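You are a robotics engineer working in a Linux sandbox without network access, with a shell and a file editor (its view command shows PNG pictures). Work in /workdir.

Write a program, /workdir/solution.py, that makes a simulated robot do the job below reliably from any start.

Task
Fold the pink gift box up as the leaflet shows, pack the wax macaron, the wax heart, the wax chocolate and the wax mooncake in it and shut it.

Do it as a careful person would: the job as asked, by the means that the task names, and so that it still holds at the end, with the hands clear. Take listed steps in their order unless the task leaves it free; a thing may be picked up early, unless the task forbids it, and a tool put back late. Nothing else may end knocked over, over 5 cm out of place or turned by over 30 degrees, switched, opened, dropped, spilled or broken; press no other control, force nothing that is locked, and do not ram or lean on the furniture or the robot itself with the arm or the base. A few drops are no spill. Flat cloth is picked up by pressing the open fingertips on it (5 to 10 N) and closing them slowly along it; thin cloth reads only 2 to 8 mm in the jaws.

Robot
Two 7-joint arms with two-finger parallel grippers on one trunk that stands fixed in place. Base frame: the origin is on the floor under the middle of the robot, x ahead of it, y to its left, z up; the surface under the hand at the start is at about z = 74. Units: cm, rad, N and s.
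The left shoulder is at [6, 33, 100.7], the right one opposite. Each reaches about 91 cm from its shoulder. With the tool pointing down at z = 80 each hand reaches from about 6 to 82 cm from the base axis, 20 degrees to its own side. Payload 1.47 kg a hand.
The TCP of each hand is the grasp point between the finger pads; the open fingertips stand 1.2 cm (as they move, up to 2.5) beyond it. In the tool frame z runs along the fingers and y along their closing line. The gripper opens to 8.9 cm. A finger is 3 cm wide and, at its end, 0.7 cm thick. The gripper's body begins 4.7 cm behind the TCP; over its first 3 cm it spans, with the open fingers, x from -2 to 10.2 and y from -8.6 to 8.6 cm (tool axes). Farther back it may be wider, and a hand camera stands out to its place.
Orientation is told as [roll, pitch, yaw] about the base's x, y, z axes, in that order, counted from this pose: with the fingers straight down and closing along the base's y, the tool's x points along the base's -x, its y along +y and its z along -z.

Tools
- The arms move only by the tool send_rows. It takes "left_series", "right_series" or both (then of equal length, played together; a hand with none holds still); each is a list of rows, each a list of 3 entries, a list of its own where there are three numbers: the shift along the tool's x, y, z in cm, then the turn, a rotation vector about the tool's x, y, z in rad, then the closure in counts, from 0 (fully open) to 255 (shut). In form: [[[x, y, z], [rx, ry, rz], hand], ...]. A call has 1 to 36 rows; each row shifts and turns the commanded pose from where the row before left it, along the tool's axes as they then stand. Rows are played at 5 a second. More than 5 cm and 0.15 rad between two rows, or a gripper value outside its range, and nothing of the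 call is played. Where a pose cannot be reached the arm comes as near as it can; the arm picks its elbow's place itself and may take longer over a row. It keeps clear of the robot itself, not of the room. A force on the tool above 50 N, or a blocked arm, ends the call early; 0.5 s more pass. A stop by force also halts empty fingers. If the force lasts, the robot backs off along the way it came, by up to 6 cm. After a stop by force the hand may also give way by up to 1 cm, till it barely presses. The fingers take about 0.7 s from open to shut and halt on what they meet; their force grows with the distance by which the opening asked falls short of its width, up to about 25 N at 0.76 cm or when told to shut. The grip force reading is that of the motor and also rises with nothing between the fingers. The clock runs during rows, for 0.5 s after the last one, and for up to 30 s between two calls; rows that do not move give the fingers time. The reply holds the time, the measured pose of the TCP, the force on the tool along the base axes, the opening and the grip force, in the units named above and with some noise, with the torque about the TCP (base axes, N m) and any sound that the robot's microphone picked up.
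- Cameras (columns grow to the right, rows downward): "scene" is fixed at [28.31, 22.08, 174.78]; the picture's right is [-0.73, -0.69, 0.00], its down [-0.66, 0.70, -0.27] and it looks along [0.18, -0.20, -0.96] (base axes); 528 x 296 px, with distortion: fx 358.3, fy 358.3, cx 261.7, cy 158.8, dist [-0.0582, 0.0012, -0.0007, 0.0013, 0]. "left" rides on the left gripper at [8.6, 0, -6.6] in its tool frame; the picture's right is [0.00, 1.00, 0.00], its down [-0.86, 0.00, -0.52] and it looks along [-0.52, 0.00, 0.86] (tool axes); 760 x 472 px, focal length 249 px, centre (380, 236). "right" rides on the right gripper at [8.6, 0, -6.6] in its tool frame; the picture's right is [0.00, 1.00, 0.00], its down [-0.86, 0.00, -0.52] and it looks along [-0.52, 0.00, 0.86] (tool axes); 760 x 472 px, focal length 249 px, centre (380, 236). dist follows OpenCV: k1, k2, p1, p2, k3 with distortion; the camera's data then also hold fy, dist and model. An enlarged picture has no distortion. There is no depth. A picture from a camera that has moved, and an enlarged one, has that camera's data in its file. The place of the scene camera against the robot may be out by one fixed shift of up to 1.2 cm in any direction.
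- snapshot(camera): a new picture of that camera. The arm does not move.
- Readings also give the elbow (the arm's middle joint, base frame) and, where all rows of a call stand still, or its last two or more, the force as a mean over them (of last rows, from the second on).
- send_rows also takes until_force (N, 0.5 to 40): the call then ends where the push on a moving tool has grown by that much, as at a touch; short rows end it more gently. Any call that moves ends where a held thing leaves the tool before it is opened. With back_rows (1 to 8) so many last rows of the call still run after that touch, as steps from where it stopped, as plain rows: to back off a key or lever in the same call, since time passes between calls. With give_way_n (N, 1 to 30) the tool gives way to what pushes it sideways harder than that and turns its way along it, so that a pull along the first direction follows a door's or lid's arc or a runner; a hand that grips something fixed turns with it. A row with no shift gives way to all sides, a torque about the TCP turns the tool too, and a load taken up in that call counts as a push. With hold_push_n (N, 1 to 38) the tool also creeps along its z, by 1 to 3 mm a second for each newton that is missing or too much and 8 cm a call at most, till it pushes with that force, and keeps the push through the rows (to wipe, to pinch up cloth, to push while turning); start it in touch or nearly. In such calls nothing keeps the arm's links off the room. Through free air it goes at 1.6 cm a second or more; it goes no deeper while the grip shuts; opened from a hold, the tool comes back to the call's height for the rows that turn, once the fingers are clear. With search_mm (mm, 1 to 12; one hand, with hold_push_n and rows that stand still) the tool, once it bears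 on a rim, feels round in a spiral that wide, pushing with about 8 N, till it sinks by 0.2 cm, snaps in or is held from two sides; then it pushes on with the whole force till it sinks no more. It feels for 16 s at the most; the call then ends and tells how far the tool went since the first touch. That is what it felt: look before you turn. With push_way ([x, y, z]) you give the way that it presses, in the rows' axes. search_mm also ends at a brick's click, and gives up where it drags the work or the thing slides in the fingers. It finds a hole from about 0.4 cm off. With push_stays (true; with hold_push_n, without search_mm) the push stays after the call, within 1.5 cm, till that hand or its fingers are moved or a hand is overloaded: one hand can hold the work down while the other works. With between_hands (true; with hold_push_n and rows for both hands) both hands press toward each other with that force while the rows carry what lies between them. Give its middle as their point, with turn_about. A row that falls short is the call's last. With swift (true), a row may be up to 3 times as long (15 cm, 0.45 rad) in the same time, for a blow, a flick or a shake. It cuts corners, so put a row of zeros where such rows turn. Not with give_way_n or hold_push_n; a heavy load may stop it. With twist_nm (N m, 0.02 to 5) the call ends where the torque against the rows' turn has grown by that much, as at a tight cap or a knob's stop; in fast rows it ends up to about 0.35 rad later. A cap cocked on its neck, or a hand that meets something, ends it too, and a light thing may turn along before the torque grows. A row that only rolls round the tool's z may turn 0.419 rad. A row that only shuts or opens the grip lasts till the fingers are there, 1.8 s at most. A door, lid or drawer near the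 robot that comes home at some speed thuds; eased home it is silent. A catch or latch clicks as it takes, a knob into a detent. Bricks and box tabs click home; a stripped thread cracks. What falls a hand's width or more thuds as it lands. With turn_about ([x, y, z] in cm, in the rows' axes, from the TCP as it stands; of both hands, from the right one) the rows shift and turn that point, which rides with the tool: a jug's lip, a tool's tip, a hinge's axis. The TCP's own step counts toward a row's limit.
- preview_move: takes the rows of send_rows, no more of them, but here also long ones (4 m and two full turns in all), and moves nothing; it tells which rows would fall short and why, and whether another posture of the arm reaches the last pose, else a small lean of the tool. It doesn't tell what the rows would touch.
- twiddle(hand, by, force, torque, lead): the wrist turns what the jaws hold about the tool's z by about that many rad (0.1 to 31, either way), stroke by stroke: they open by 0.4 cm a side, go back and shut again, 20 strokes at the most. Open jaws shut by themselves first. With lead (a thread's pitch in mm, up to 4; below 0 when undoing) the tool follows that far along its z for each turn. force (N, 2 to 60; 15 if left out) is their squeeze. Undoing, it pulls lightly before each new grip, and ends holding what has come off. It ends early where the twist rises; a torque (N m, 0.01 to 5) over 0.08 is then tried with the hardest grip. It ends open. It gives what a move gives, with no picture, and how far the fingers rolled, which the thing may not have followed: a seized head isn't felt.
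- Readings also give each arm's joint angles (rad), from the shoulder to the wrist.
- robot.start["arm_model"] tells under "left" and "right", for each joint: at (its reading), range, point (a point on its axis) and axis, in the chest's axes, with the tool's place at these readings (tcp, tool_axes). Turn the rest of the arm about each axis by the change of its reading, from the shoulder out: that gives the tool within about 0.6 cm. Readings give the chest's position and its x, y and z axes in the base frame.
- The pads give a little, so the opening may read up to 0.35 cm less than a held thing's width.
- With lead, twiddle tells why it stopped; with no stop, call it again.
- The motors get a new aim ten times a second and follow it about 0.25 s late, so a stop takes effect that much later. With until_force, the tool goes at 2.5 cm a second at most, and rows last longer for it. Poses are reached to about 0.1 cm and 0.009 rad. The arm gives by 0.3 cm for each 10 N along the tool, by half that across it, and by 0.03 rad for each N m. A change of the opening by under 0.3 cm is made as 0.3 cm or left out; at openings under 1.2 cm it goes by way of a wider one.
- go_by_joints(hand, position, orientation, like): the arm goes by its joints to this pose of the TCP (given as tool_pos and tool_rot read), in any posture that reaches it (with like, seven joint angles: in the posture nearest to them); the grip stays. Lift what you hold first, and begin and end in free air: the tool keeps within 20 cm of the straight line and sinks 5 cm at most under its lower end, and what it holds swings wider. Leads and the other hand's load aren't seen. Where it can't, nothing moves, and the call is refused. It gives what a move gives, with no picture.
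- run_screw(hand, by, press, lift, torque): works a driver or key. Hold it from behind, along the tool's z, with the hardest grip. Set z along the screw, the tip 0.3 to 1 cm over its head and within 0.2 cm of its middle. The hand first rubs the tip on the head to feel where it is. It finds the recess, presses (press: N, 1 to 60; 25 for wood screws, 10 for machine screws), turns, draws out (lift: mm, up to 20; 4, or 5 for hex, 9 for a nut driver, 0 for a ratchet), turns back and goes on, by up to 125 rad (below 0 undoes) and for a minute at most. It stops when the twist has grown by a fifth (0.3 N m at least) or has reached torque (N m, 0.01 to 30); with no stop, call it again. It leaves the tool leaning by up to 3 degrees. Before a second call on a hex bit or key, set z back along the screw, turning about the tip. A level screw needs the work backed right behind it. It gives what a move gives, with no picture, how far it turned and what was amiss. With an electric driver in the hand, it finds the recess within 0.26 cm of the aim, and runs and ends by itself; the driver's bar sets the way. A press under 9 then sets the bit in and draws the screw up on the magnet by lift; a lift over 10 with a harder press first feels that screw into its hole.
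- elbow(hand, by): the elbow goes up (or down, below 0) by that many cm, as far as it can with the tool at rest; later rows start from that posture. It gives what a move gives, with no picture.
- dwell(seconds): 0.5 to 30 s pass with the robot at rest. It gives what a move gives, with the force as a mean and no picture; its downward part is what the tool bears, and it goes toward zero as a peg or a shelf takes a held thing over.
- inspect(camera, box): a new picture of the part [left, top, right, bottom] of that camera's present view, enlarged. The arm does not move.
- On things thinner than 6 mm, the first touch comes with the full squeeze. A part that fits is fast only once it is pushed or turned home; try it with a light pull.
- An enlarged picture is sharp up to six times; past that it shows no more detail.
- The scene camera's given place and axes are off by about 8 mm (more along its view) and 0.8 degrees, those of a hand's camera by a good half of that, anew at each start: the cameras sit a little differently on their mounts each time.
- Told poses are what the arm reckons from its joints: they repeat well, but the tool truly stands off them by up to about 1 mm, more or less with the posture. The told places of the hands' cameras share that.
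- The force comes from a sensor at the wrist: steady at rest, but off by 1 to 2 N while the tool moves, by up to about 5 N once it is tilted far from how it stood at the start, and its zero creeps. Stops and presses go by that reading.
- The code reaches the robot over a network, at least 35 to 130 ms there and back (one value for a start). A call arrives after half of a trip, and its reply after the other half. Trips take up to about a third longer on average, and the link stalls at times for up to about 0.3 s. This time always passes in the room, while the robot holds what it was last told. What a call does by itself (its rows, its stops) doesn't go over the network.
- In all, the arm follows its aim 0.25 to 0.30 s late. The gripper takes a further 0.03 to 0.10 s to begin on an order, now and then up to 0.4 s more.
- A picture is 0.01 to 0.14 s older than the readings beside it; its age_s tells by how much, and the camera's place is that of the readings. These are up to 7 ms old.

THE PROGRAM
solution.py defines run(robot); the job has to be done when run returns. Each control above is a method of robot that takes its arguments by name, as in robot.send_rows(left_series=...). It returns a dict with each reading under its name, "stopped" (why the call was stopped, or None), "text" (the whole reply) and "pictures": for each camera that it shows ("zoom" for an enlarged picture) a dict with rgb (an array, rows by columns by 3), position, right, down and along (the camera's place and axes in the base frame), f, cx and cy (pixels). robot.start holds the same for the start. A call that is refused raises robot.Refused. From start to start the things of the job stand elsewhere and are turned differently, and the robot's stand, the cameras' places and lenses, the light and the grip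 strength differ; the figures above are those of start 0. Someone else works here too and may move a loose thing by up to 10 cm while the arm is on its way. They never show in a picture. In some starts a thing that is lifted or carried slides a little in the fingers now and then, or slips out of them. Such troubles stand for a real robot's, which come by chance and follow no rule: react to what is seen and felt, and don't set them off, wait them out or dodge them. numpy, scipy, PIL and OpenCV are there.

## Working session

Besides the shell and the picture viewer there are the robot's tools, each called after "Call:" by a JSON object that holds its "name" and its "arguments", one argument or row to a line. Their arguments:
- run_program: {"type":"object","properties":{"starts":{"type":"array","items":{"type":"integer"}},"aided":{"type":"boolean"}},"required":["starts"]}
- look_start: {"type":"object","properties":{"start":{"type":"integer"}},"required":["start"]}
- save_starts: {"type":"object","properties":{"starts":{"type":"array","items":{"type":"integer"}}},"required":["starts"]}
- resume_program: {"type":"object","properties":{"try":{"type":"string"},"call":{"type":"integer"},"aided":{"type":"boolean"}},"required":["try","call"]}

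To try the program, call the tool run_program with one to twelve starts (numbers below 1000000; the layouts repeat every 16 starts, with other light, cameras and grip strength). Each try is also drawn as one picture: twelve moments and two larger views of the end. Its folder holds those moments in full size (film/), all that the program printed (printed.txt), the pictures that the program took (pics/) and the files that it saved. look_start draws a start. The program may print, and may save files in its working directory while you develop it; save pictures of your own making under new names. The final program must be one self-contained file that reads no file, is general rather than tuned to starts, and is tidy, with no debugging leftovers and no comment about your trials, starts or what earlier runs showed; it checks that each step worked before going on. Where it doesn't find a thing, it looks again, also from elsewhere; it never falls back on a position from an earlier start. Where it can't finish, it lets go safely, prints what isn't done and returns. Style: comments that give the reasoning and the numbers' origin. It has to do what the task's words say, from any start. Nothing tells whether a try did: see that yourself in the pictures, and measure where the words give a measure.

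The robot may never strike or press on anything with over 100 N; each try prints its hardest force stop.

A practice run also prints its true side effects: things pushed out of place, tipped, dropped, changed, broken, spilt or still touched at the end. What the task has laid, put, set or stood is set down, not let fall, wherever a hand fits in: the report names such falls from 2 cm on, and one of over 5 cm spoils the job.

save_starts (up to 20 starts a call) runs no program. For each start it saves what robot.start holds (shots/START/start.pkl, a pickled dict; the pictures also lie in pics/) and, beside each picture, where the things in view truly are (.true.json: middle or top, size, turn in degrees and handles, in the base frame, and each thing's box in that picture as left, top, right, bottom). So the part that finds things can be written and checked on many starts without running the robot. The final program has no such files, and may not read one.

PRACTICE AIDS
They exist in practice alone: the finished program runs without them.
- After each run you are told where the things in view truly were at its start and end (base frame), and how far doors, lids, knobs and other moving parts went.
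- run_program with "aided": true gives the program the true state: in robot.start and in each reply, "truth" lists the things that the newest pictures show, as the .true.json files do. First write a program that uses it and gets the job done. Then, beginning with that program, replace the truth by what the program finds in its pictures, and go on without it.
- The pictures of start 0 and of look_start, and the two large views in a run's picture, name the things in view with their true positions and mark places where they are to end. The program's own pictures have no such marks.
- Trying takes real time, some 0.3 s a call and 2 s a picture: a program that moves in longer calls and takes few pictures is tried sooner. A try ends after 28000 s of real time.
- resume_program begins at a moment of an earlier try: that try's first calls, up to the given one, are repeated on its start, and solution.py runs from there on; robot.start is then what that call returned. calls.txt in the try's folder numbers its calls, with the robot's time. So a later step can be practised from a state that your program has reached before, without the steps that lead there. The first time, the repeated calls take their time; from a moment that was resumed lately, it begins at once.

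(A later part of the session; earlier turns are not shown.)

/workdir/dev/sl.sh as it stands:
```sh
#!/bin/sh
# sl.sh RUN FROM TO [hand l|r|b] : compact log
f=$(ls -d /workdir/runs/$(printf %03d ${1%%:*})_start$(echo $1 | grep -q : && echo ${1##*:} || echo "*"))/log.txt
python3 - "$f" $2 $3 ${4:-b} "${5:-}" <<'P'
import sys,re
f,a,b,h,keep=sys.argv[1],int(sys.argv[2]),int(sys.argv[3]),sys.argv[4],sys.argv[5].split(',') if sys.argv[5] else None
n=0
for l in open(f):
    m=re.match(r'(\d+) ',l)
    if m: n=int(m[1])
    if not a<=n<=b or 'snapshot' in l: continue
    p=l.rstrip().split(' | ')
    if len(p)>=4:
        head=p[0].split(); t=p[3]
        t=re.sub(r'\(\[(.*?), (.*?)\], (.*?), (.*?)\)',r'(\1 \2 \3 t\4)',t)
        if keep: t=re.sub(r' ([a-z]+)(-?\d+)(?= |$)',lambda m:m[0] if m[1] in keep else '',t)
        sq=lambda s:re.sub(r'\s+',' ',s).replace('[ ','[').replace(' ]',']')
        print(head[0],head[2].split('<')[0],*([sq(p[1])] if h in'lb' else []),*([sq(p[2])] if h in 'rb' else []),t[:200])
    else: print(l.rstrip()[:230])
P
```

Call:
{"name": "resume_program", "arguments": {
  "try": "088_start25",
  "call": 225,
  "aided": true
}}

```text
start 25: the program ran to its end; ended at 481 s after 93 calls; force stops 0; side effects: none; picture: runs/095_start25/film.png
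truly, at the start (base frame, cm): pink gift box middle [46.4, 0.0, 74.1], turned -164.0 degrees; wax macaron middle [45.6, 20.5, 75.0], turned 79.0 degrees; pink gift box inside top [46.5, -0.2, 74.3], turned -164.0 degrees; wax heart middle [54.6, 22.4, 74.9], turned 20.0 degrees; wax chocolate middle [70.8, -28.2, 74.8], turned 135.0 degrees; wax mooncake middle [51.2, -42.5, 74.9], turned -19.0 degrees; pink gift box inner wall middle [43.1, 12.0, 74.1], turned to 0.0 degrees (shut 90.0, open 0.0); pink gift box wall top middle [43.7, 9.8, 74.1], turned to -0.0 degrees (shut 90.0, open 0.0); pink gift box front wall middle [44.3, 7.6, 74.1], turned to -0.0 degrees (shut 90.0, open 0.0); core pin middle [42.0, 30.5, 77.3], turned -90.0 degrees; pink gift box left front ear middle [53.5, 10.3, 74.1], turned to -0.0 degrees (shut 90.0, open 0.0); pink gift box right front ear middle [35.0, 5.1, 74.1], turned to -0.0 degrees (shut 90.0, open 0.0); core pin middle [42.0, 34.5, 77.3], turned -90.0 degrees; pink gift box left side middle [55.7, 2.6, 74.1], turned to 0.0 degrees (shut 90.0, open 0.0); pink gift box right side middle [37.2, -2.6, 74.1], turned to 0.0 degrees (shut 90.0, open 0.0); brass thumb nut middle [52.0, 32.5, 74.8], turned -90.0 degrees
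truly, at the end (base frame, cm): pink gift box middle [50.2, 0.7, 74.2], turned -179.0 degrees; wax macaron middle [45.6, 20.5, 75.0], turned 79.0 degrees; pink gift box inside top [50.2, 0.5, 74.3], turned -179.0 degrees; wax heart middle [54.6, 22.4, 74.9], turned 20.0 degrees; wax chocolate middle [70.8, -28.2, 74.8], turned 135.0 degrees; wax mooncake middle [51.2, -42.5, 74.9], turned -19.0 degrees; pink gift box wall top middle [50.1, 6.3, 78.1], turned to 90.5 degrees (shut 90.0, open 0.0); pink gift box front wall middle [50.1, 6.6, 76.1], turned to 89.2 degrees (shut 90.0, open 0.0); pink gift box inner wall middle [50.1, 5.9, 76.1], turned to 88.4 degrees (shut 90.0, open 0.0); pink gift box left front ear middle [55.4, 6.4, 76.1], turned to 89.5 degrees (shut 90.0, open 0.0); pink gift box lid middle [50.4, -14.5, 74.2], turned to -0.1 degrees (shut 90.0, open 0.0); pink gift box back wall middle [50.3, -7.2, 74.2], turned to 0.0 degrees (shut 90.0, open 0.0); pink gift box left back ear middle [55.7, -4.9, 76.1], turned to 87.7 degrees (shut 90.0, open 0.0); pink gift box right back ear middle [44.8, -5.0, 76.1], turned to 88.0 degrees (shut 90.0, open 0.0); pink gift box left side middle [57.9, 0.8, 76.1], turned to 89.1 degrees (shut 90.0, open 0.0); pink gift box right side middle [42.5, 0.6, 76.1], turned to 89.1 degrees (shut 90.0, open 0.0)
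truly, parts that move: pink gift box inner wall turns from 90 (shut) to 0 (open) degrees: 0 at the start, 0 to 109.4 on the way, 88.4 at the end; pink gift box wall top turns from 90 (shut) to 0 (open) degrees: -0 at the start, -0 to 98 on the way, 90.5 at the end; pink gift box front wall turns from 90 (shut) to 0 (open) degrees: -0 at the start, -0 to 96 on the way, 89.2 at the end; pink gift box left front ear turns from 90 (shut) to 0 (open) degrees: -0 at the start, -0 to 117.7 on the way, 89.5 at the end; pink gift box right front ear turns from 90 (shut) to 0 (open) degrees: -0 at the start, -0 to 118.3 on the way, 89.5 at the end; pink gift box left side turns from 90 (shut) to 0 (open) degrees: 0 at the start, 0 to 92.3 on the way, 89.1 at the end; pink gift box right side turns from 90 (shut) to 0 (open) degrees: 0 at the start, 0 to 92.3 on the way, 89.1 at the end; pink gift box left back ear turns from 90 (shut) to 0 (open) degrees: 88 at the start, 87.7 to 88 on the way, 87.7 at the end
318 end calls 318 clock 480.8 real 110
```

```bash
cd /workdir; sh dev/sl.sh 95:25 225 600 l fw,wt,iw,fs,ns | sed 's/(.*t\([0-9]*\))/t\1/' | grep -v 'bear_down\|swing\|rise\|roll_front:14[12]' | cut -c1-130 | head -50
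```

```text
227 grip:649 l [-0.1 -4.39 4.18] F[0.5 -0.3 1.6] w6.00/1 t0 fw94 wt43 iw22 ns76 fs76
228 let_go:1799 l [-0.07 -7.2 8.84] F[0.1 0.1 -0.6] w5.96/0 t0 fw54 wt23 iw12 ns76 fs76
229 let_go:1799 l [-0.08 -7.16 8.84] F[-0.2 0.3 -0.7] w5.96/0 t0 fw54 wt23 iw12 ns76 fs76
## look 238 stand_by:956<_pre:1945 s0.95 [49.52 -3.63  1.16] err [ 0.02 -0.13  0.16] fw53/54 wt32/23 iw2/12
239 slide:987 l [0.02 1. 3.04] F[-0.1 0.2 -0.2] w0.00/16 t0 fw54 ns76 fs76
240 slide:991 l [0.02 0.98 0.19] F[-0. -0.1 0.8] w0.00/14 t0 fw54 ns76 fs76
241 slide:991 l [0.02 0.99 0.2] F[-0.1 -0.3 0.2] w0.00/17 t0 fw54 ns76 fs76
242 slide:996 l [-0.04 1.18 0.18] F[0.1 2.5 6.7] w0.00/15 t0 fw53 ns76 fs76
243 slide:998 l [0.02 0.95 0.2] F[0.4 1.6 7.6] w0.00/14 t0 fw53 ns76 fs76
244 slide:999 l [0.04 0.97 9.82] F[0.3 -0.2 -0.3] w0.00/16 t0 fw53 wt23 iw12 ns76
look 250 stand_by:956<settle:1051 s0.95 [50.27  0.32 -0.27] err [ 0.07 -0.18 -0.27]
254 press:721 l [0.03 -12.17 12.02] F[0.1 -0.1 0.2] w0.00/16 t0 fw53 wt23 iw12 ns76 fs76
255 press:723 l [0.03 -12.17 12.02] F[0.1 -0. 0.2] w0.00/16 t0 fw53 iw12 ns76 fs76
268 roll_front:1430 l [-0.02 -13.13 8.] F[-0.2 0.5 -0.4] w2.48/0 t0 fw53 wt23 iw12 ns88 fs86
269 roll_front:1431 l [0.06 -8.3 6.45] F[0.6 -0.4 -0.7] w2.48/0 t0 fw61 wt23 iw12 ns88 fs86
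270 roll_front:1432 l [0.01 -6. 6.7] F[0.4 -0.7 0.4] w5.00/0 t0 fw76 wt28 iw13 ns88 fs86
271 roll_front:1437 l [0. -4.21 7.25] F[0.2 -1.2 -0.2] w4.96/0 t0 fw87 wt28 iw13 ns88 fs86
272 roll_front:1437 l [0.06 -3.34 6.75] F[0.1 -0.2 0.9] w5.00/1 t0 fw90 wt33 iw16 ns88 fs86
273 roll_front:1437 l [0.04 -2.81 6.] F[0.5 -0.4 2.3] w5.04/1 t0 fw91 wt41 iw20 ns88 fs86
274 roll_front:1437 l [-0.01 -2.49 5.08] F[1.3 -2.2 2.1] w4.76/1 t0 fw91 wt52 iw25 ns88 fs86
275 roll_front:1437 l [-0.03 -2.27 4.23] F[0.5 -1.4 2.1] w4.40/1 t0 fw91 wt64 iw26 ns88 fs87
276 roll_front:1437 l [-0.03 -2.27 3.53] F[0.2 -0.1 1.7] w4.08/2 t0 fw91 wt76 iw25 ns88 fs88 stopped in row 2 (left hand): the hel
##   ! 276 roll_front:1437<_resume:1920 stopped in row 2 (left hand): the held thing left the tool; the commanded pose is now the 
283 roll_front:1437 l [-0.05 -2.34 3.46] F[-0.7 0.1 2.8] w4.04/1 t0 fw91 wt77 iw24 ns88 fs88
284 roll_front:1437 l [-0.02 -2.65 2.69] F[0.1 -1.1 3.3] w3.56/3 t0 fw91 wt91 iw24 ns89 fs89
285 roll_front:1437 l [-0.02 -2.93 2.26] F[0.3 -1.5 3.6] w3.32/1 t0 fw91 wt97 iw26 ns90 fs90
286 roll_front:1437 l [-0.03 -3.19 1.94] F[0.5 -1.3 4.4] w3.08/2 t0 fw91 wt97 iw34 ns90 fs90
287 seat_tabs:1450 l [-0.04 -3.6 1.43] F[0.2 -1.1 4.6] w2.68/2 t0 fw91 wt97 iw46 ns90 fs90
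288 seat_tabs:1450 l [0.01 -3.58 1.07] F[0.4 -2.5 5.5] w2.72/3 t0 fw91 wt98 iw49 ns90 fs90
289 seat_tabs:1450 l [-0.05 -3.58 0.6] F[0.5 -2.1 5.6] w2.72/3 t0 fw91 wt98 iw52 ns90 fs90
290 seat_tabs:1457 l [-0.03 -3.93 0.53] F[0.7 -1. 5.] w2.48/6 t0 fw90 wt97 iw57 ns90 fs90
291 seat_tabs:1457 l [-0.03 -4.22 0.56] F[-1.2 1.1 3.] w2.32/12 t0 fw88 wt95 iw63 ns90 fs90
292 seat_tabs:1457 l [-0.03 -4.55 0.59] F[-1. 2.8 2.1] w2.12/16 t0 fw88 wt88 iw72 ns89 fs89
293 seat_tabs:1457 l [-0.01 -4.91 0.61] F[-0.3 2.8 4.4] w1.84/15 t0 fw88 wt81 iw84 ns89 fs88
294 seat_tabs:1457 l [-0.03 -5.45 0.65] F[0.9 0.4 6.2] w1.12/14 t0 fw90 wt70 iw107 ns89 fs88
295 seat_tabs:1465 l [-0.02 -5.87 0.65] F[-0.3 -2.3 2.8] w1.12/13 t0 fw91 wt71 iw109 ns89 fs88
296 seat_tabs:1465 l [-0.03 -5.78 0.6] F[-1.8 -1.1 1.4] w0.96/18 t0 fw90 wt72 iw109 ns89 fs88
297 seat_tabs:1470 l [0.06 -5.58 0.32] F[0.6 -2.7 0.3] w1.32/2 t0 fw90 wt76 iw102 ns89 fs88
298 seat_tabs:1470 l [0.01 -5.51 0.34] F[0.3 -0.3 0.3] w1.60/0 t0 fw89 wt77 iw102 ns89 fs88
299 seat_tabs:1470 l [0.04 -5.52 0.38] F[0.4 -0.1 0.2] w2.40/0 t0 fw89 wt77 iw101 ns89 fs88
300 seat_tabs:1471 l [0.06 -5.58 5.9] F[0.4 -0.1 -0.4] w2.40/0 t0 fw89 wt78 iw101 ns89 fs88
301 press:721 l [0.05 -5.56 5.74] F[0.2 -0.3 0.] w0.00/16 t0 fw89 wt78 iw101 ns89 fs88
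302 press:723 l [0.01 -5.55 4.18] F[0. -0. 0.2] w0.00/14 t0 fw89 wt81 iw98 ns89 fs88 heard: click, click
310 press_ridge:1486 l [0.66 -5.85 4.11] F[-1. 0.5 1.5] w0.00/14 t0 fw89 wt90 iw88 ns89 fs89
## look 318 stand_by:956<_resume:1920 s0.87 [50.23  0.55  0.96] err [ 0.03 -0.15 -0.04] fw89/89 wt88/90 iw90/88
## end calls 318 clock 480.8 real 110
```

```bash
cd /workdir; cat src/f_bench.py
```

```text
# ---------------------------------------------------------------------------- looking, carrying

# Views of the whole table: TCP x, y, z, the camera's heading and the lean, for the left hand.
# The first of a pair shows the near edge and the blank, the second the table's two ends.
SURVEYS = (((46, 19, 98, 180, 10), (54, 24, 100, -90, 0)),
           ((44, 30, 104, 140, 0), (60, 17, 102, -50, 0)))
LEANS = (0, 12, -12, 24, -24, 34, -34)  # a leaning hand reaches farther


def gripper_outline(width):
    """The gripper's lowest corners and, last, the wrist: from the fingertips, in tool axes."""
    half, tcp = width / 2, -beyond(width)
    knuckle = 5.1 + 0.39 * width
    rings = [((-1.55, 0, 1.55), (half + 0.3,), 0), ((-0.75, 0.75), (half + 1.25,), -1),
             ((-1.5, 1.5), (half + 2.5,), tcp - 2.5), ((-1.5, 1.5), (knuckle,), tcp - 4),
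             ((-2, 3.7), (0, 2.5, 5.1), tcp - 4.7), ((7, 9, 10.8), (0, 2.2), tcp - 6),
             ((-5.7,), (0, 1.5), tcp - 7.5), ((-5, 5), (3.5,), -WRIST), ((0,), (6,), -WRIST)]
    corners = [(x, s * y, z) for xs, ys, z in rings for x in xs for y in ys for s in (-1, 1)]
    return np.array(corners + [(0, 0, -WRIST)])


class Grasp:
    """A way to take a sweet and to carry it: the camera's heading at both ends, and a lean."""

    def __init__(self, sweet, pick, put, lean):
        self.pick, self.put = pick, put
        # The lean is about the closing line, so both pads come equally low: to 0.35 cm.
        self.leant = aim(vec(sin(lean), 0, -cos(lean)), X)
        self.low = 0.35 + 1.55 * abs(sin(lean))
        self.aim_at(sweet)

    def aim_at(self, sweet):
        if sweet.name == "chocolate":  # square to its sides
            self.pick += (sweet.yaw - self.pick + 45) % 90 - 45
        self.place = sweet.middle(self.pick)
        self.width = sweet.width(self.pick + 90)
        self.opening = self.width + 1.8

    def pose(self, place, lift, share, width):
        """With the sweet's foot that high over a place, and that share of the turn made."""
        axes = turn(Z, self.pick + share * (self.put - self.pick)) @ self.leant
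        return vec(*place, TABLE + self.low + lift) - axes[:, 2] * beyond(self.width), axes, width


class Bench(Rig):
    """What is known of the table and the sweets, and the means to move things about on it."""

    def __init__(self, robot):
        super().__init__(robot)
        self.table, self.sweets = None, {}

    def overview(self, views):
        """Pictures from both hands, in mirrored poses (x, y, z, camera's heading, lean)."""
        pictures = []
        for x, y, z, camera, lean in views:
            for hand in self.hands:
                way = level(hand.side * camera)
                hand.rise(20)
                hand.swing((vec(x, hand.side * y, z), aim(way * sin(lean) - Z * cos(lean), way), 0.0))
            pictures += [self.picture(hand) for hand in self.hands]
        return pictures

    def survey(self):
        """Find the blank and the sweets, and map the table; look again for what is missing."""
        pictures, cameras = [], [hand.camera for hand in self.hands]
        for views in SURVEYS:
            pictures += self.overview(views)
            self.box = Box(55, 0, 180)
            self.box.search(pictures, 20, 48)
            self.box.fit(pictures, reach=1.5)
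            self.box.fit(pictures, cameras=cameras)
            support = self.box.fit(pictures, cameras=cameras, reach=0.4)
            self.note_sweets(pictures)
            if support > 0.6 and len(self.sweets) == len(SIZES):
                self.table = Table(pictures, self.box, self.sweets.values())
                return
        missing = [name for name in SIZES if name not in self.sweets] or ["blank"]
        raise Trouble("not found: " + ", ".join(missing))

    def note_sweets(self, pictures):
        """Keep up with the sweets that these pictures show, and tell which they are."""
        seen = {name: sweet for name in SIZES if (sweet := find_sweet(name, pictures))}
        for sweet in seen.values():
            u, v, _ = self.box.from_world(vec(*sweet.centre, TABLE))
            sweet.packed = abs(u) < 4.6 and -2.9 < v < 4.0  # within the wings and the flap
        self.sweets.update(seen)
        return seen

    def seek(self, name):
        for views in SURVEYS:
            if name in self.note_sweets(self.overview(views)):
                return
        raise Trouble(f"the {name} is nowhere to be seen")

    def look(self, hands, scans=()):
        """Fit the box to new pictures; each scan names creases and the angles to try for them."""
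        pictures, box = [self.picture(hand) for hand in hands], self.box
        believed, scanned = dict(box.state), [name for creases, _ in scans for name in creases]
        best, most = None, 0.4  # a wrong fit finds a third of its edges at most
        for case in ("in place", "nudged", "moved"):
            box.state.update(believed)
            if case == "moved":
                box.search(pictures, 12, 24)
            if case != "in place":
                box.fit(pictures, reach=1.5)
            for creases, options in scans:
                box.scan(pictures, creases, options)
            support = box.fit(pictures, scanned, reach=0.8)
            if support > most:
                best, most = dict(box.state), support + 0.05
            if support > (0.9 if scans and case == "in place" else 0.8):
                break
        box.state.update(best or believed)
        if not best:
            raise Trouble("the box is not to be made out")
        self.note_sweets(pictures)
        return pictures

    def refine(self, hands):
        """Look in the middle of a step, which cannot go on if the box has been moved."""
        origin, yaw = self.box.origin, self.box["yaw"]
        pictures = self.look(hands)
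        if norm(self.box.origin - origin) > 2 or abs(wrap(self.box["yaw"] - yaw)) > 10:
            raise Trouble("the box has been moved")
        return pictures

    def stand_by(self, scans=()):
        """Hold both hands over the box, and look at it with both."""
        points = {self.left: vec(0, -8, 12), self.right: vec(0, 12, 12)}
        views = {hand: (point, hand.reaching(point)) for hand, point in points.items()}
        if self.box["back wall"] > 15 and self.box["lid"] < 75:
            # The lid stands up, and each camera sees the face of the wing across from it.
            views = {self.left: (vec(0, -4, 16), leaning(0, -25, X)),
                     self.right: (vec(0, 17, 22), leaning(0, 0, -X))}
        for hand in sorted(self.hands, key=lambda h: -h.side * h.goal[1]):  # the inner one first
            hand.rise(views[hand][0][2] - 2)
            hand.travel(*views[hand])
        return self.look(self.hands, scans)

    def step_aside(self, hand):
        place = vec(42, 30 * hand.side, TABLE + 26)
        if norm(hand.pose[0] - place) > 1:
            hand.rise(20)
            hand.swing((place, aim(-Z, X), 0.0))

    def other(self, hand):
        return self.left if hand is self.right else self.right

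    def calibrate(self):
        """Find how the cameras sit, from close views of the flat blank in two headings each."""
        pictures = self.refine(self.hands)
        self.left.travel(vec(2, -8, 15), leaning(0, 0, -Y))
        self.right.travel(vec(2, 14, 15), leaning(0, 0, Y))
        pictures += self.refine(self.hands)
        for reach in (0.6, 0.3):
            self.box.fit(pictures, cameras=[hand.camera for hand in self.hands], reach=reach)

    # ------------------------------------------------------------------------ sliding the box

    def slide(self, goal):
        """Push the box along the table with both hands, far apart so that they can turn it.

        The fingertips grip the card only a little better than the table does, so it makes
        about three quarters of their way. With more than 7 N on them it would judder.
        """
        points = {self.left: vec(0, -12 if self.box["front wall"] < 10 else 1, 0),
                  self.right: vec(0, 19, 0)}
        axes = {hand: hand.reaching(point) for hand, point in points.items()}
        self.move({hand: [hand.at(points[hand] + 12 * Z, axes[hand]),
                          hand.at(points[hand] + 3 * Z, axes[hand])] for hand in self.hands})
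        for hand in self.hands:
            hand.tare()
            if not hand.to(points[hand] - 0.5 * Z, step=0.4, until_force=3) or hand.tip[2] > 1.5:
                raise Trouble("the fingers did not meet the card")
            points[hand] = hand.goal - 7 / STIFFNESS * Z
        way = max(norm(goal.to_world(p) - self.box.to_world(p)) for p in points.values())
        shares = np.r_[0, np.linspace(0, 1.3 + 0.2 / way, int(1.5 * way) + 3)]
        self.move(self.riding(goal, shares, points, axes))
        gave = {hand: (hand.goal - hand.tip) * [1, 1, 0] for hand in self.hands}
        self.move({hand: [hand.at(points[hand] + gave[hand])] for hand in self.hands})
        self.move({hand: [hand.at(points[hand] + 10 * Z)] for hand in self.hands})
        self.box.state.update(self.box.toward(goal, 1))

    def riding(self, goal, shares, points, axes):
        """Paths on which hands keep to their points of the box while it goes toward the goal."""
        paths = {hand: [] for hand in points}
        for place in [self.box.toward(goal, share) for share in shares]:
            self.box.state.update(place)
            for hand, path in paths.items():
                path.append(hand.at(points[hand], axes[hand]))
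        return paths

    def pinch_front(self, height):
        """Hold the tray by its double front wall, which is 1 cm thick, down to that height."""
        self.left.travel(vec(0, -5.5, 12), leaning(0, 0, -X), 3.0)
        self.refine([self.left])
        self.left.along([vec(0, -5.5, 6), vec(0, -5.5, height)])
        if not 0.6 < self.left.grip(0.0) < 1.4:
            raise Trouble("the front wall is not in the jaws")

    def pull(self, goal):
        """Move the finished tray by its front wall, gripped above the tops of any sweets in it."""
        hand = self.left
        self.step_aside(self.right)
        self.pinch_front(2.7)
        self.move(self.riding(goal, np.linspace(0, 1, 9), {hand: hand.goal},
                              {hand: leaning(0, 0, -X)}), step=1.0)
        hand.grip(3.0)

    def swept(self, goal, outline):
        """Cells that the outline passes over as the box slides to the goal."""
        places = [Box(**self.box.toward(goal, share)) for share in np.linspace(0, 1, 9)]
        return np.any([self.table.covered(place.to_world(outline)) for place in places], 0)

    def settle(self, goal, barred):
        """Take every loose sweet out of the barred cells and the box's way, then move the box."""
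        tray = self.box["front wall"] > 82
        # Only the lifting of the near side needs an exact distance from the table's edge.
        slack = vec(0.7, 1.2, 4) * (1 if self.box["near side"] < 35 else 1.8)
        for _ in range(12):
            off = vec(*(self.box.origin - goal.origin)[:2], wrap(self.box["yaw"] - goal["yaw"]))
            placed = all(abs(off) < slack)
            card = self.box.from_world(self.box.points(BLANK.panel, BLANK.point + BLANK.outward))
            keep_clear = barred if placed else barred | self.swept(goal, card)
            in_way = [sweet for sweet in self.sweets.values() if not (tray and sweet.packed)
                      and self.table.read(keep_clear, sweet.outline).any()]
            if in_way:
                self.carry(in_way[0].name, barred=keep_clear)
            elif placed:
                return
            else:
                (self.pull if tray else self.slide)(goal)
            self.stand_by()
        raise Trouble("the box could not be brought to a clear place")

    # ------------------------------------------------------------------------ carrying sweets

    def surroundings(self, sweet):
        return self.table.heights(self.box, [s for s in self.sweets.values() if s.name != sweet.name])

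    def free_spot(self, hand, sweet, barred):
        """The nearest place outside the barred cells with room for the fingers all round."""
        table, heights = self.table, self.surroundings(sweet)

        def lack(taken, wanted):
            return np.maximum(wanted - distance_transform_edt(~taken) * table.CELL, 0)

        cost = np.linalg.norm(table.points - sweet.centre, axis=2)
        cost += 100 * (lack(barred, 3.3) + lack(~table.on_top, 3) + lack(heights > 0.1, 3.3))
        cost += 4 * lack(heights > 1, 5.6) + 2 * lack(heights > 6, 9)
        cost += 10 * np.maximum(np.linalg.norm(table.points - hand.shoulder[:2], axis=2) - REACH, 0)
        cost += 5 * np.maximum(abs(table.points[..., 1]) - 38, 0)  # the room's wall is near there
        return table.points[np.unravel_index(cost.argmin(), cost.shape)]

    def route(self, hand, start, end, heights):
        """Places and lifts for a low carry, with 1.2 cm to spare for a sweet that sags."""
        # The sweet and the fingers span 4 cm from the path; the knuckles, 4.5 cm higher, span 8.5.
        beneath, beside = cv2.dilate(heights, disc(4.0)), cv2.dilate(heights, disc(8.5)) - 4.5
        across = unit((end - start)[::-1] * [1, -1] + 1e-6)
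        routes = []
        for bulge in (0, -4, 4, -8, 8, -12, 12):
            length = np.hypot(norm(end - start), 2.2 * bulge)
            shares = np.linspace(0, 1, max(3, int(length / 1.5)))[:, None]
            places = start + shares * (end - start) + bulge * np.sin(np.pi * shares) * across
            lifts = np.pad(self.table.read(beneath, places), 1, "edge")
            lifts = np.max([lifts[:-2], lifts[1:-1], lifts[2:]], 0) + 1.2
            cost = 0.05 * length * lifts.mean() + 5 * max(lifts.max() - 5.7, 0)
            cost += 0.1 * length * np.clip(self.table.read(beside, places) - lifts, 0, 3).mean()
            cost += 20 * (1 - self.table.read(self.table.on_top, places - [1.5, 0]).mean())
            cost += 3 * max(max(map(hand.stretch, places)) - REACH, 0)
            routes.append((cost, places, lifts))
        return min(routes, key=lambda route: route[0])[1:]

    def plan_grasp(self, hand, sweet, spot, put):
        """The grasp with the most room for the gripper from start to end."""
        table, heights = self.table, self.surroundings(sweet)
        places, lifts = self.route(hand, sweet.centre, spot, heights)
        heights[table.points[..., 1] < min(-47, sweet.centre[1] - 8.5)] = 40  # the room's wall
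        layers = [(cv2.dilate(heights, disc(0.4)), 10), (cv2.dilate(heights, disc(1.3)), 0.3)]
        tips = np.column_stack([np.vstack([sweet.centre, places, spot]), np.r_[0, lifts, 0.3]])
        shares = np.r_[0, np.linspace(0, 1, len(places)), 1]
        weights = np.r_[1, np.full(len(places), 2 / len(places)), 1]
        # The last joint turns the camera by 160 degrees at most from straight outward.
        outward, oblong = hand.outward(sweet.centre), sweet.name == "chocolate"
        twists = wrap(sweet.yaw - outward + np.arange(0, 360, 90)) if oblong else np.arange(-160, 161, 10)
        puts = hand.outward(spot) + np.arange(-150, 151, 15) if put is None else [put]
        options = []
        for pick, put, lean in product(outward + twists[abs(twists) < 161], puts, LEANS):
            if len(puts) > 1 and abs(put - pick) > 100:
                continue
            grasp = Grasp(sweet, pick, put, lean)
            turns = np.exp(1j * np.radians(pick + shares * (put - pick)))[:, None]
            jaws = [gripper_outline(width) for width in (grasp.opening, grasp.width)]
            corners = np.array([jaws[0]] + [jaws[1]] * (len(tips) - 1)) @ grasp.leant.T
            flat = tips[:, :1] + 1j * tips[:, 1:2] + turns * (corners @ [1, 1j, 0])
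            over = tips[:, 2:] + grasp.low + corners[..., 2]
            cost = sum(price * weights @ np.clip(table.read(layer, np.dstack([flat.real, flat.imag]))
                                                 - over, 0, 2).sum(1) for layer, price in layers)
            stretch = abs(flat[:, -1] - complex(*hand.shoulder[:2]))
            inward = abs(flat[:, 0] - complex(*hand.shoulder[:2])) - stretch
            cost += 8 * max(stretch.max() - REACH, 0) + 0.08 * abs(lean) + 0.008 * abs(put - pick)
            # Near the shoulder, a wrist that leans toward it would come straight and lock.
            cost += 3 * max((inward - 1.6 - 0.25 * np.maximum(stretch - 35, 0)).max(), 0)
            cost += 0.004 * abs(pick - outward) + 0.004 * abs(put - hand.outward(spot))
            if oblong:  # it only fits the box, and the fingers with it, along the front wall
                cost += 60 * abs(sin(sweet.yaw + put - pick - self.box["yaw"]))
            else:  # the narrowest way across is the one that does not twist out of the jaws
                cost += 2 * grasp.width
            options.append((cost, grasp))
        return min(options, key=lambda option: option[0])[1]

    def pick_up(self, hand, name, spot, put):
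        """Grip a sweet, looking at it twice on the way down. Returns the grasp if that worked."""
        sweet = self.sweets[name]
        grasp = self.plan_grasp(hand, sweet, spot, put)
        hand.pad = np.zeros(3)
        hand.rise(12)
        hand.swing(grasp.pose(grasp.place, 12, 0, grasp.opening))
        for lift in (5, 0):
            if name not in self.note_sweets([self.picture(hand)]):
                self.seek(name)
                return None
            if norm(self.sweets[name].centre - sweet.centre) > 1.5:
                return None  # it has been moved, so the plan no longer holds
            grasp.aim_at(self.sweets[name])
            on_card = 0.3 * (0 < self.table.read(self.surroundings(sweet), grasp.place) < 1)
            hand.go(grasp.pose(grasp.place, max(lift, 2.6), 0, grasp.opening))
        if hand.go(grasp.pose(grasp.place, on_card, 0, grasp.opening), step=0.6, until_force=5):
            if hand.tip[2] > grasp.low + 0.6:
                return None  # a finger came down on something
        if abs(hand.grip(0.0) - grasp.width) > 1.1:
            hand.grip(grasp.opening)
            return None
        return grasp

    def landing(self, slot):
        """Where to come down for a slot: midway between the front wall and what lies behind."""
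        behind = [5.45]  # the back ears
        for sweet in self.sweets.values():
            u, v = ((sweet.outline - self.box.origin[:2]) @ self.box.axes[:2, :2]).T
            if sweet.packed and abs(u.mean() - slot[0]) < 4 and v.mean() > slot[1] + 2:
                behind.append(v.min())
        return vec(slot[0], np.clip((min(behind) - 5.05) / 2, slot[1] - 0.8, slot[1]), 0)

    def bring(self, hand, name, grasp, spot, slot=None):
        """Carry the gripped sweet and lower it by touch. Tells whether its place was free."""
        places, lifts = self.route(hand, grasp.place, spot, self.surroundings(self.sweets[name]))
        shares = np.linspace(0, 1, len(places))
        hand.go(*[grasp.pose(*stop, 0.0) for stop in zip(places, lifts, shares)], step=1.6)
        if slot is not None:
            self.look([hand])
            if norm(self.box.to_world(slot)[:2] - spot) > 0.9:
                return False
            landing = self.landing(slot)
            spot = self.box.to_world(landing)[:2]
            hand.go(grasp.pose(spot, lifts[-1], 1, 0.0))
        if hand.read("width") < 2:
            raise Trouble(f"the {name} has slipped out")
        hand.go(grasp.pose(spot, -0.3, 1, 0.0), step=0.4, until_force=3)
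        if hand.tip[2] > grasp.low + 1.6:
            return False
        if slot is not None:  # just clear of the floor, it may nudge a neighbour aside
            hand.along([hand.goal + 0.2 * Z, hand.goal + 0.2 * Z + slot - landing], step=0.3)
        return True

    def put_down(self, hand, name, grasp, spot, slot):
        """Set the gripped sweet down; where it came from, if its place is taken or has moved."""
        self.carrier, width, free = hand, hand.read("width"), True
        try:
            free = self.bring(hand, name, grasp, spot, slot)
            if not free:
                grasp.pick, grasp.put, grasp.place, spot = grasp.put, grasp.pick, spot, grasp.place
                self.bring(hand, name, grasp, spot)
        except Trouble:
            if hand.read("width") > 2:  # still held, so the stop was not a slip
                self.lower_load()
        self.carrier = None
        hand.grip(width + 0.8)
        if not free:
            raise Trouble(f"the {name}'s place is not as it was")

    def lower_load(self):
        """Bring a held sweet straight down until it bears on something."""
        self.carrier.by(-Z * self.carrier.goal[2], step=0.4, until_force=3)

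    def carry(self, name, barred=None, slot=None):
        """Take a sweet out of the barred cells, or lay it in a slot of the box."""
        for _ in range(7):
            sweet = self.sweets[name]
            if slot is None:
                hand = min(self.hands, key=lambda hand: hand.stretch(sweet.centre))
                spot, put = self.free_spot(hand, sweet, barred), None
            else:  # from the front, the camera away from the lid and the jaws along the wall
                hand, spot = self.left, self.box.to_world(slot)[:2]
                put = wrap(self.box["yaw"] - 90)
            self.step_aside(self.other(hand))
            grasp = self.pick_up(hand, name, spot, put)
            if not grasp:
                hand.rise(9)
                continue
            self.put_down(hand, name, grasp, spot, slot)
            hand.rise(9)
            if slot is None:
                pictures, within = [self.picture(hand)], 2.5
            else:
                hand.to(vec(slot[0] / 2, 3, 13), leaning(0, 0, -Y), 0.0)  # no wall hides it here
                pictures, within = self.refine([hand]), 1.2
                spot = self.box.to_world(slot)[:2]
            if name not in self.note_sweets(pictures):
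                self.seek(name)
            if norm(self.sweets[name].centre - spot) < within:
                return
        raise Trouble(f"the {name} could not be carried to its place")
```

```bash
cd /workdir; cat src/b_picture.py; sed -n 120,270p src/c_box.py; cat src/d_table.py
```

```text
# ---------------------------------------------------------------------------- pictures

class Camera:
    """What is learnt about one hand camera: its colour cast and how it sits on its mount."""

    def __init__(self):
        self.grey = None  # the table top's red, green and blue in this camera
        self.mount = np.zeros(6)  # shift along and turn about the picture's own axes


class Picture:
    """A hand-camera picture, its colours given as log ratios against the grey table top.

    Such ratios hardly change with the light, with shadows or with the camera's colour cast.
    """

    def __init__(self, shot, camera):
        self.camera = camera
        self.told_place = np.array(shot["position"], float)
        self.told_axes = np.column_stack([shot["right"], shot["down"], shot["along"]])
        self.focal, self.centre = shot["f"], vec(shot["cx"], shot["cy"])
        rgb = cv2.GaussianBlur(np.array(shot["rgb"], np.float32), (0, 0), 0.8) + 4
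        self.size = vec(rgb.shape[1], rgb.shape[0])
        if camera.grey is None:
            camera.grey = self.table_colour(rgb)
        rgb /= camera.grey
        self.red = np.log(rgb[..., 0] / rgb[..., 1])
        self.blue = np.log(rgb[..., 2] / rgb[..., 1])
        self.light = np.log(rgb[..., 1])
        self.flush = rgb[..., 0] - rgb[..., 1]  # linear in the pixels, so its edges are unbiased
        # The card reads red 0.35, blue 0.04, and up to red 0.6 in the shade of its own walls.
        self.pink = np.clip(np.minimum.reduce([
            self.red / 0.3, (0.8 - self.red) / 0.15, (0.22 - abs(self.blue - 0.04)) / 0.1]), 0, 1)
        # The table's colour keeps within 0.01 of its mean; floor and paper are 0.1 or more off.
        self.bare = np.float32((np.hypot(self.red, self.blue) < 0.055) & (self.light > -0.9))
        self.finger = np.float32((self.light < -0.9) & (self.red < 0.17))
        self.bare[-60:], self.finger[-50:] = 0, 1  # the gripper's own grey body fills these rows

    def table_colour(self, rgb):
        """Median of the colourless pixels where the hands work, which is mostly bare table."""
        x, y = np.meshgrid(np.arange(46, 66, 0.5), np.arange(-42, 42, 0.5))
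        pixels = self.project(np.column_stack([x.ravel(), y.ravel(), np.full(x.size, TABLE)]))
        pixels = pixels[self.shows(pixels)].astype(int)
        colours = rgb[pixels[:, 1], pixels[:, 0]]
        ratios = np.log(colours[:, [0, 2]] / colours[:, [1]])
        plain = (abs(ratios) < 0.22).all(1) & (colours[:, 1] > 0.5 * np.median(colours[:, 1]))
        green = np.median(colours[plain, 1])
        red, blue = np.exp(np.median(ratios[plain], 0))
        return np.float32([red, 1, blue]) * green

    @property
    def place(self):
        return self.told_place + self.told_axes @ self.camera.mount[:3]

    @property
    def axes(self):
        return self.told_axes @ Rotation.from_rotvec(self.camera.mount[3:], True).as_matrix()

    def project(self, points):
        local = (points - self.place) @ self.axes
        return self.centre + self.focal * local[..., :2] / np.maximum(local[..., 2:], 1e-3)

    def rays(self, pixels):
        plane = (pixels - self.centre) / self.focal
        return np.column_stack([plane, np.ones(len(plane))]) @ self.axes.T

    def ground(self, pixels, height):
        """Where the pixels' rays meet the level plane at that height over the table."""
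        rays = self.rays(pixels)
        reach = (TABLE + height - self.place[2]) / np.minimum(rays[:, 2:], -1e-3)
        return (self.place + rays * reach)[:, :2]

    def shows(self, pixels, margin=2):
        return ((pixels >= margin) & (pixels < self.size - 1 - margin)).all(-1)

    @staticmethod
    def read(layer, pixels):
        return map_coordinates(layer, [pixels[..., 1], pixels[..., 0]], order=1, prefilter=False)


    def blocked(self, picture, pixels, depth=np.inf, but=-1):
        """Which of the pixels show a panel, other than `but`, nearer than that depth."""
        rays, place = picture.rays(pixels), picture.place
        hit = np.zeros(len(pixels), bool)
        for number, (axes, shift) in enumerate(zip(*self.placings())):
            start, way = (place - shift) @ axes, rays @ axes
            slope = np.where(abs(way[:, 2]) < 1e-6, 1e-6, way[:, 2])
            enter, leave = np.sort((vec(-HALF, HALF)[:, None] - start[2]) / slope, 0)
            # A ray that runs along inside the card is tried where it passes the panel's middle.
            middle = BLANK.corner[BLANK.corner_panel == number].mean(0)
            passing = np.clip(way[:, :2] @ (middle - start[:2]) / (way ** 2).sum(1), enter, leave)
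            for far in (enter, passing, leave):
                on = BLANK.panel_at(start[:2] + far[:, None] * way[:, :2]) == number
                hit |= on & (far > 0) & (far < depth) & (but != number)
        return hit

    def edges(self, picture, reach, panels=None):
        """Look for the panels' edges in a picture, within `reach` cm of where they should be.

        An edge can be seen where the pink ends: against the background, or at the card's
        black and white cut face. Returns those edge points and what was found for each.
        """
        keep = np.isin(BLANK.panel, range(len(NAMES)) if panels is None else panels)
        panel, flat, outward = BLANK.panel[keep], BLANK.point[keep], BLANK.outward[keep]
        normals = self.placings()[0][panel][:, :, 2]
        middle = self.points(panel, flat)
        face = HALF * np.sign(((picture.place - middle) * normals).sum(1))
        pixel = picture.project(self.points(panel, flat, face))
        along = picture.project(self.points(panel, flat + 0.1 * outward[:, ::-1] * [1, -1], face))
        across = (along - pixel)[:, ::-1] * [1, -1]
        across /= np.linalg.norm(across, axis=1, keepdims=True) + 1e-9
        inner = picture.project(self.points(panel, flat - 0.6 * outward, face))
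        room = ((pixel - inner) * across).sum(1)
        across *= np.sign(room)[:, None]
        cut_width = ((picture.project(self.points(panel, flat, -face)) - pixel) * across).sum(1)
        depth = (middle - picture.place) @ picture.axes[:, 2]
        on_cut = BLANK.cut[keep] & (cut_width > 2.5)
        on_outline = ~self.blocked(picture, pixel + 3 * across)
        seen = (on_cut | on_outline) & (abs(room) > 2) & (depth > 3) & picture.shows(pixel, 8)
        seen &= ~self.blocked(picture, pixel - 1.5 * across, depth - 0.4, panel)
        seen &= picture.read(picture.finger, pixel - 3 * across) < 0.3
        panel, flat, face, pixel, across, depth = (
            a[seen] for a in (panel, flat, face, pixel, across, depth))

        scale = picture.focal / depth  # pixels to the cm
        steps = np.maximum(reach * scale, 1.5)[:, None] * np.linspace(-1, 1, 25)

        def line(layer, offsets):
            return picture.read(layer, pixel[:, None] + offsets[..., None] * across[:, None])

        def fall(offsets):
            return line(picture.flush, offsets - 1) - line(picture.flush, offsets + 1)

        ends = (line(picture.pink, steps - 2.5) > 0.6) & (line(picture.pink, steps + 2) < 0.55)
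        strength = np.where(ends, fall(steps), 0) * np.linspace(1, 0.6, 13)[abs(np.arange(-12, 13))]
        best = strength.argmax(1)
        near = steps[np.arange(len(best)), best, None] + np.linspace(-1.5, 1.5, 7)
        weight = np.maximum(fall(near), 0) ** 2 + 1e-9
        offset = (near * weight).sum(1) / weight.sum(1)
        return {"panel": panel, "flat": flat, "face": face, "across": across, "scale": scale,
                "target": pixel + offset[:, None] * across, "offset": offset,
                "found": (strength.max(1) > 0.03) & (abs(offset) < steps[:, -1] + 0.5)}

    def support(self, pictures):
        """The share of the edge points that should be visible and are found."""
        found = np.concatenate([self.edges(p, 0.25)["found"] for p in pictures])
        return found.sum() / (len(found) + 4)

    def overlap(self, picture):
        """By how many pixels the pink outweighs the rest within the model's silhouette."""
        pixels = picture.project(self.points(BLANK.corner_panel, BLANK.corner))
        pixels = np.int32(np.round(np.clip(pixels, -3000, 3000)))
        mask = np.zeros(picture.pink.shape, np.uint8)
        for number in range(len(NAMES)):
            cv2.fillPoly(mask, [pixels[BLANK.corner_panel == number]], 1)
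        mask = mask > 0
        return (2 * picture.pink[mask] - 1) @ (1 - picture.finger[mask])

    def fit(self, pictures, creases=(), cameras=(), reach=1.0):
        """Move the model onto the edges in the pictures by robust Gauss-Newton steps.

        Place and yaw are free, and so are the creases and camera mounts named. Other creases
        may give a little, unless they are still flat.
        """
        # Each unknown comes with the size of change that is to be expected of it.
        unknowns = [(self.state, "x", 1), (self.state, "y", 1), (self.state, "yaw", 3)]
        unknowns += [(self.state, name, 10 if name in creases else 1.5)
                     for name in NAMES[1:] if name in creases or self[name]]
        unknowns += [(camera.mount, i, 0.3) for camera in cameras for i in range(6)]
        spread = vec(*(size for _, _, size in unknowns))
        first = vec(*(store[key] for store, key, _ in unknowns))
        for reach in np.geomspace(reach, 0.25, 6):
            matches = [(p, self.edges(p, reach)) for p in pictures]

            def misses():
                return np.concatenate([
                    ((p.project(self.points(m["panel"], m["flat"], m["face"])) - m["target"])
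                     * m["across"]).sum(1)[m["found"]] for p, m in matches])

            miss, slopes = misses(), []
            for store, key, size in unknowns:
                store[key] += 0.01 * size
                slopes.append((misses() - miss) / 0.01)
                store[key] -= 0.01 * size
            slopes = np.array(slopes).T
            moved = (vec(*(store[key] for store, key, _ in unknowns)) - first) / spread
            step = np.zeros(len(unknowns))
            for slack in (12 * reach, 6 * reach, 4 * reach):  # pixels
                weighted = slopes.T / (1 + ((miss + slopes @ step) / slack) ** 2) ** 2
                step = -np.linalg.solve(weighted @ slopes + 4 * np.eye(len(step)),
                                        weighted @ miss + 4 * moved)
            for (store, key, size), change in zip(unknowns, step):
                store[key] += change * size
        return self.support(pictures)

    def scan(self, pictures, creases, options):
        """Give the creases that row of angles which suits silhouettes and edges best.

        Where the pictures do not tell, the row nearest to the believed angles wins.
        """
        panels = [i for i, name in enumerate(NAMES) if {name, PANELS[name][0]} & set(creases)]
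        believed = vec(*(self[name] for name in creases))

        def score(angles):
            self.state.update(zip(creases, angles))
            found = np.concatenate([self.edges(p, 0.3, panels)["found"] for p in pictures])
            return (found.sum() - 0.6 * len(found) + sum(map(self.overlap, pictures)) / 50
                    - 0.15 * min(norm(angles - believed), 30))

        self.state.update(zip(creases, max(options, key=score)))

    def search(self, pictures, span, swing):
        """Coarse search for place and yaw: pink on the panels and none just around them."""
        inside = self.points(BLANK.panel_at(BLANK.inside), BLANK.inside)
        ring = self.points(BLANK.panel, BLANK.point + 1.2 * BLANK.outward)[BLANK.cut][::3]
        shifts = np.mgrid[-span:span + 0.1, -span:span + 0.1, 0:1].reshape(3, -1, 1).transpose(1, 2, 0)
        yaws = self["yaw"] + np.arange(-swing, swing + 0.1, 4)
        score = np.zeros((len(yaws), len(shifts)))
        for picture in pictures:
            outside = ring[~self.blocked(picture, picture.project(ring))]
            for points, sign in ((inside, 1), (outside, -0.5)):
                local = self.from_world(points)
                for i, yaw in enumerate(yaws):
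                    pixels = picture.project(self.origin + local @ turn(Z, yaw).T + shifts)
                    score[i] += sign * picture.read(picture.pink, pixels).sum(1)
        i, j = np.unravel_index(score.argmax(), score.shape)
        self["x"], self["y"] = (self.origin + shifts[j, 0])[:2]
        self["yaw"] = yaws[i]



# ---------------------------------------------------------------------------- the sweets

SIZES = {  # sides of the smallest rectangle round each, and its height; in the task's order
    "macaron": (4.2, 4.1, 2.0), "heart": (3.9, 3.7, 1.8),
    "chocolate": (4.8, 3.2, 1.7), "mooncake": (4.1, 4.0, 1.9),
}


def wax_mask(name, picture):
    """Pixels in that sweet's colour. The limits lie half way to the table's and the card's."""
    red, blue, light = picture.red, picture.blue, picture.light
    if name == "macaron":  # green: red -0.34, blue -0.45
        return (red < -0.14) & (blue < -0.2)
    if name == "heart":  # red: red 0.93, blue 0.08
        return (red > 0.68) & (blue > -0.25)
    if name == "chocolate":  # brown: red 0.41, blue -0.26, light -1.13
        return (red > 0.22) & (blue < -0.13) & (light < -0.6)
    return (red > 0.12) & (blue < -0.45)  # yellow: red 0.30, blue -0.78


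class Sweet:
    """A sweet's outline on the table, as one picture shows it."""

    def __init__(self, name, outline):
        self.name, self.outline, self.height = name, outline, SIZES[name][2]
        self.packed = False
        _, sides, angle = cv2.minAreaRect(np.float32(outline))
        moments = cv2.moments(np.float32(outline))
        self.centre = vec(moments["m10"], moments["m01"]) / moments["m00"]
        self.yaw = angle + 90 * (sides[1] > sides[0])
        self.misfit = abs(vec(max(sides), min(sides)) - SIZES[name][:2]).max()

    def width(self, angle):
        return np.ptp(self.outline @ vec(cos(angle), sin(angle)))

    def middle(self, angle):
        """The middle of its extent along and across a direction."""
        axes = turn(Z, angle)[:2, :2]
        extent = self.outline @ axes
        return axes @ (extent.max(0) + extent.min(0)) / 2


def find_sweet(name, pictures):
    """The best sighting of a sweet, or None. Colour, size and a plain surround must agree."""
    best, least = None, np.inf
    for picture in pictures:
        mask = cv2.morphologyEx(np.uint8(wax_mask(name, picture)), cv2.MORPH_OPEN, np.ones((3, 3)))
        mask = cv2.dilate(mask, np.ones((3, 3)))  # the blurred rim belongs to the sweet too
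        for contour in cv2.findContours(mask, cv2.RETR_EXTERNAL, cv2.CHAIN_APPROX_NONE)[0]:
            hull = cv2.convexHull(contour)
            if cv2.contourArea(contour) < max(120, 0.75 * cv2.contourArea(hull)):
                continue
            hull = hull[:, 0].astype(float)
            if not picture.shows(hull, 3).all():
                continue
            # The silhouette spans both the foot and the top, so the outline is what its
            # shadows on those two levels have in common.
            foot, top = (np.float32(picture.ground(hull, share * SIZES[name][2]))
                         for share in (0.1, 0.9))
            area, outline = cv2.intersectConvexConvex(foot, top)
            if not 6 < area < 25:
                continue
            sweet = Sweet(name, outline[:, 0].astype(float))
            ring = hull.mean(0) + 1.3 * (contour[:, 0] - hull.mean(0))
            plain = picture.read(np.maximum(picture.bare, picture.pink), ring).mean()
            distance = norm(picture.place - vec(*sweet.centre, TABLE))
            doubt = sweet.misfit + distance / 25 + (1 - plain)
            if sweet.misfit < 0.75 and plain > 0.55 and distance < 55 and doubt < least:
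                best, least = sweet, doubt
    return best


# ---------------------------------------------------------------------------- the table

def disc(radius):
    size = 2 * round(radius / Table.CELL) + 1
    return cv2.getStructuringElement(cv2.MORPH_ELLIPSE, (size, size))


class Table:
    """A map of the table top: its near edge, and how high the things that stand on it reach."""

    CELL, CORNER, SHAPE = 0.4, vec(16, -60), (200, 300)

    def __init__(self, pictures, box, sweets):
        self.points = self.CORNER + self.CELL * np.moveaxis(np.indices(self.SHAPE), 0, -1)
        self.edge = self.near_edge(pictures)
        self.on_top = self.points[..., 0] > self.edge + 1
        # Space is empty wherever some picture sees bare table through it. The box and the
        # sweets are left out, since they move.
        outlines = [box.points(BLANK.panel, BLANK.point)] + [s.outline for s in sweets]
        known = cv2.dilate(np.max([self.covered(o) for o in outlines], 0), disc(1.2))
        filled = self.on_top & (known == 0)
        self.clutter = np.zeros(self.SHAPE, np.float32)
        views = [(p, cv2.erode(p.bare, np.ones((3, 3)))) for p in pictures]
        for height in np.arange(0, 26, 0.5):
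            points = np.column_stack([self.points[filled], np.full(filled.sum(), TABLE + height)])
            filled[filled] = np.max([p.read(bare, p.project(points)) for p, bare in views], 0) < 0.5
            if height == 0:  # specks of grain and slivers along outlines are no things
                filled = cv2.morphologyEx(np.uint8(filled), cv2.MORPH_OPEN, disc(0.8)) > 0
            self.clutter += 0.5 * filled

    @staticmethod
    def near_edge(pictures):
        """The x at which the warm-coloured floor gives way to the grey top."""
        xs = np.arange(20, 60, 0.25)
        points = np.stack(np.meshgrid(xs, np.arange(-40, 40, 0.5), TABLE, indexing="ij"), -1)
        steps = 0
        for picture in pictures:
            pixels = picture.project(points[:, :, 0])
            warmth = picture.read(picture.red - picture.blue, pixels)
            clear = picture.shows(pixels) & (picture.read(picture.pink + picture.finger, pixels) < 0.5)
            step = np.clip(warmth[:-4] - warmth[4:], -0.05, 0.05) * clear[:-4]
            steps = steps + (step * picture.read(picture.bare, pixels[4:])).sum(1)
        return xs[2:-2][np.argmax(steps)]

    def cells(self, points):
        cells = np.round((points[..., :2] - self.CORNER) / self.CELL).astype(np.int32)
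        return np.clip(cells, 0, np.array(self.SHAPE, np.int32) - 1)

    def read(self, layer, points):
        return layer[tuple(np.moveaxis(self.cells(points), -1, 0))]

    def covered(self, points):
        """Mask of the cells inside the convex hull of the points."""
        hull = cv2.convexHull(np.ascontiguousarray(self.cells(points)[:, ::-1]))
        return cv2.fillConvexPoly(np.zeros(self.SHAPE, np.uint8), hull, 1)

    def heights(self, box, sweets):
        """How high things reach in each cell, with the box and these sweets put in."""
        heights = self.clutter.copy()
        for sweet in sweets:
            heights = np.maximum(heights, self.covered(sweet.outline) * np.float32(sweet.height + 0.3))
        flat = np.mgrid[-12:12:0.25, -15:24:0.25].reshape(2, -1).T
        flat = flat[BLANK.panel_at(flat) >= 0]
        card = box.points(BLANK.panel_at(flat), flat)
        np.maximum.at(heights, tuple(self.cells(card).T), card[:, 2] + HALF - TABLE)
        return heights
```

```bash
cd /workdir; awk 'length>100 {print FILENAME":"FNR": "$0}' src/*.py
```

```text
src/c_box.py:58:                 rows += [[number, *(a + (b - a) * (i + 0.5) / count), *outward] for i in range(count)]
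src/c_box.py:256:         shifts = np.mgrid[-span:span + 0.1, -span:span + 0.1, 0:1].reshape(3, -1, 1).transpose(1, 2, 0)
src/d_table.py:114:             clear = picture.shows(pixels) & (picture.read(picture.pink + picture.finger, pixels) < 0.5)
src/d_table.py:135:             heights = np.maximum(heights, self.covered(sweet.outline) * np.float32(sweet.height + 0.3))
src/e_arm.py:110:             for point, axis, change in zip(chest + model["point"], model["axis"], angles - model["at"]):
src/f_bench.py:61:                 hand.swing((vec(x, hand.side * y, z), aim(way * sin(lean) - Z * cos(lean), way), 0.0))
src/f_bench.py:241:         return self.table.heights(self.box, [s for s in self.sweets.values() if s.name != sweet.name])
src/f_bench.py:287:         twists = wrap(sweet.yaw - outward + np.arange(0, 360, 90)) if oblong else np.arange(-160, 161, 10)
src/f_bench.py:299:             cost = sum(price * weights @ np.clip(table.read(layer, np.dstack([flat.real, flat.imag]))
src/g_fold.py:86:         if tip[2] > 0.55 * arc.length - 1.1 or (felt < 0.7 if touched else tip @ out < 0.7 * arc.length):
src/g_fold.py:141:                 return vec(7.65 * sign, 5.6 * way, height) + 3.6 * along + (bulk + HALF + gap) * back
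src/g_fold.py:172:     hand.along([arc(0, angle, -1) + 0.25 * min(1, 3 - angle / 30) * Y for angle in range(38, 91, 4)])
src/h_lid.py:102:     """Crease the flap only part of the way: its spring against the front wall keeps the lid shut."""
src/i_job.py:7:     [(3, -17.8), (8.3, -15.3), (12.6, -10.8), (14.6, -4), (14.6, 5), (12.6, 10), (11.3, 20), (6.4, 24.8)])])
src/i_job.py:22:         room = table.covered(place.to_world(np.vstack([FOLDING_ROOM, [(-17.5, -6, 0), (-17.5, 8, 0)]])))
```

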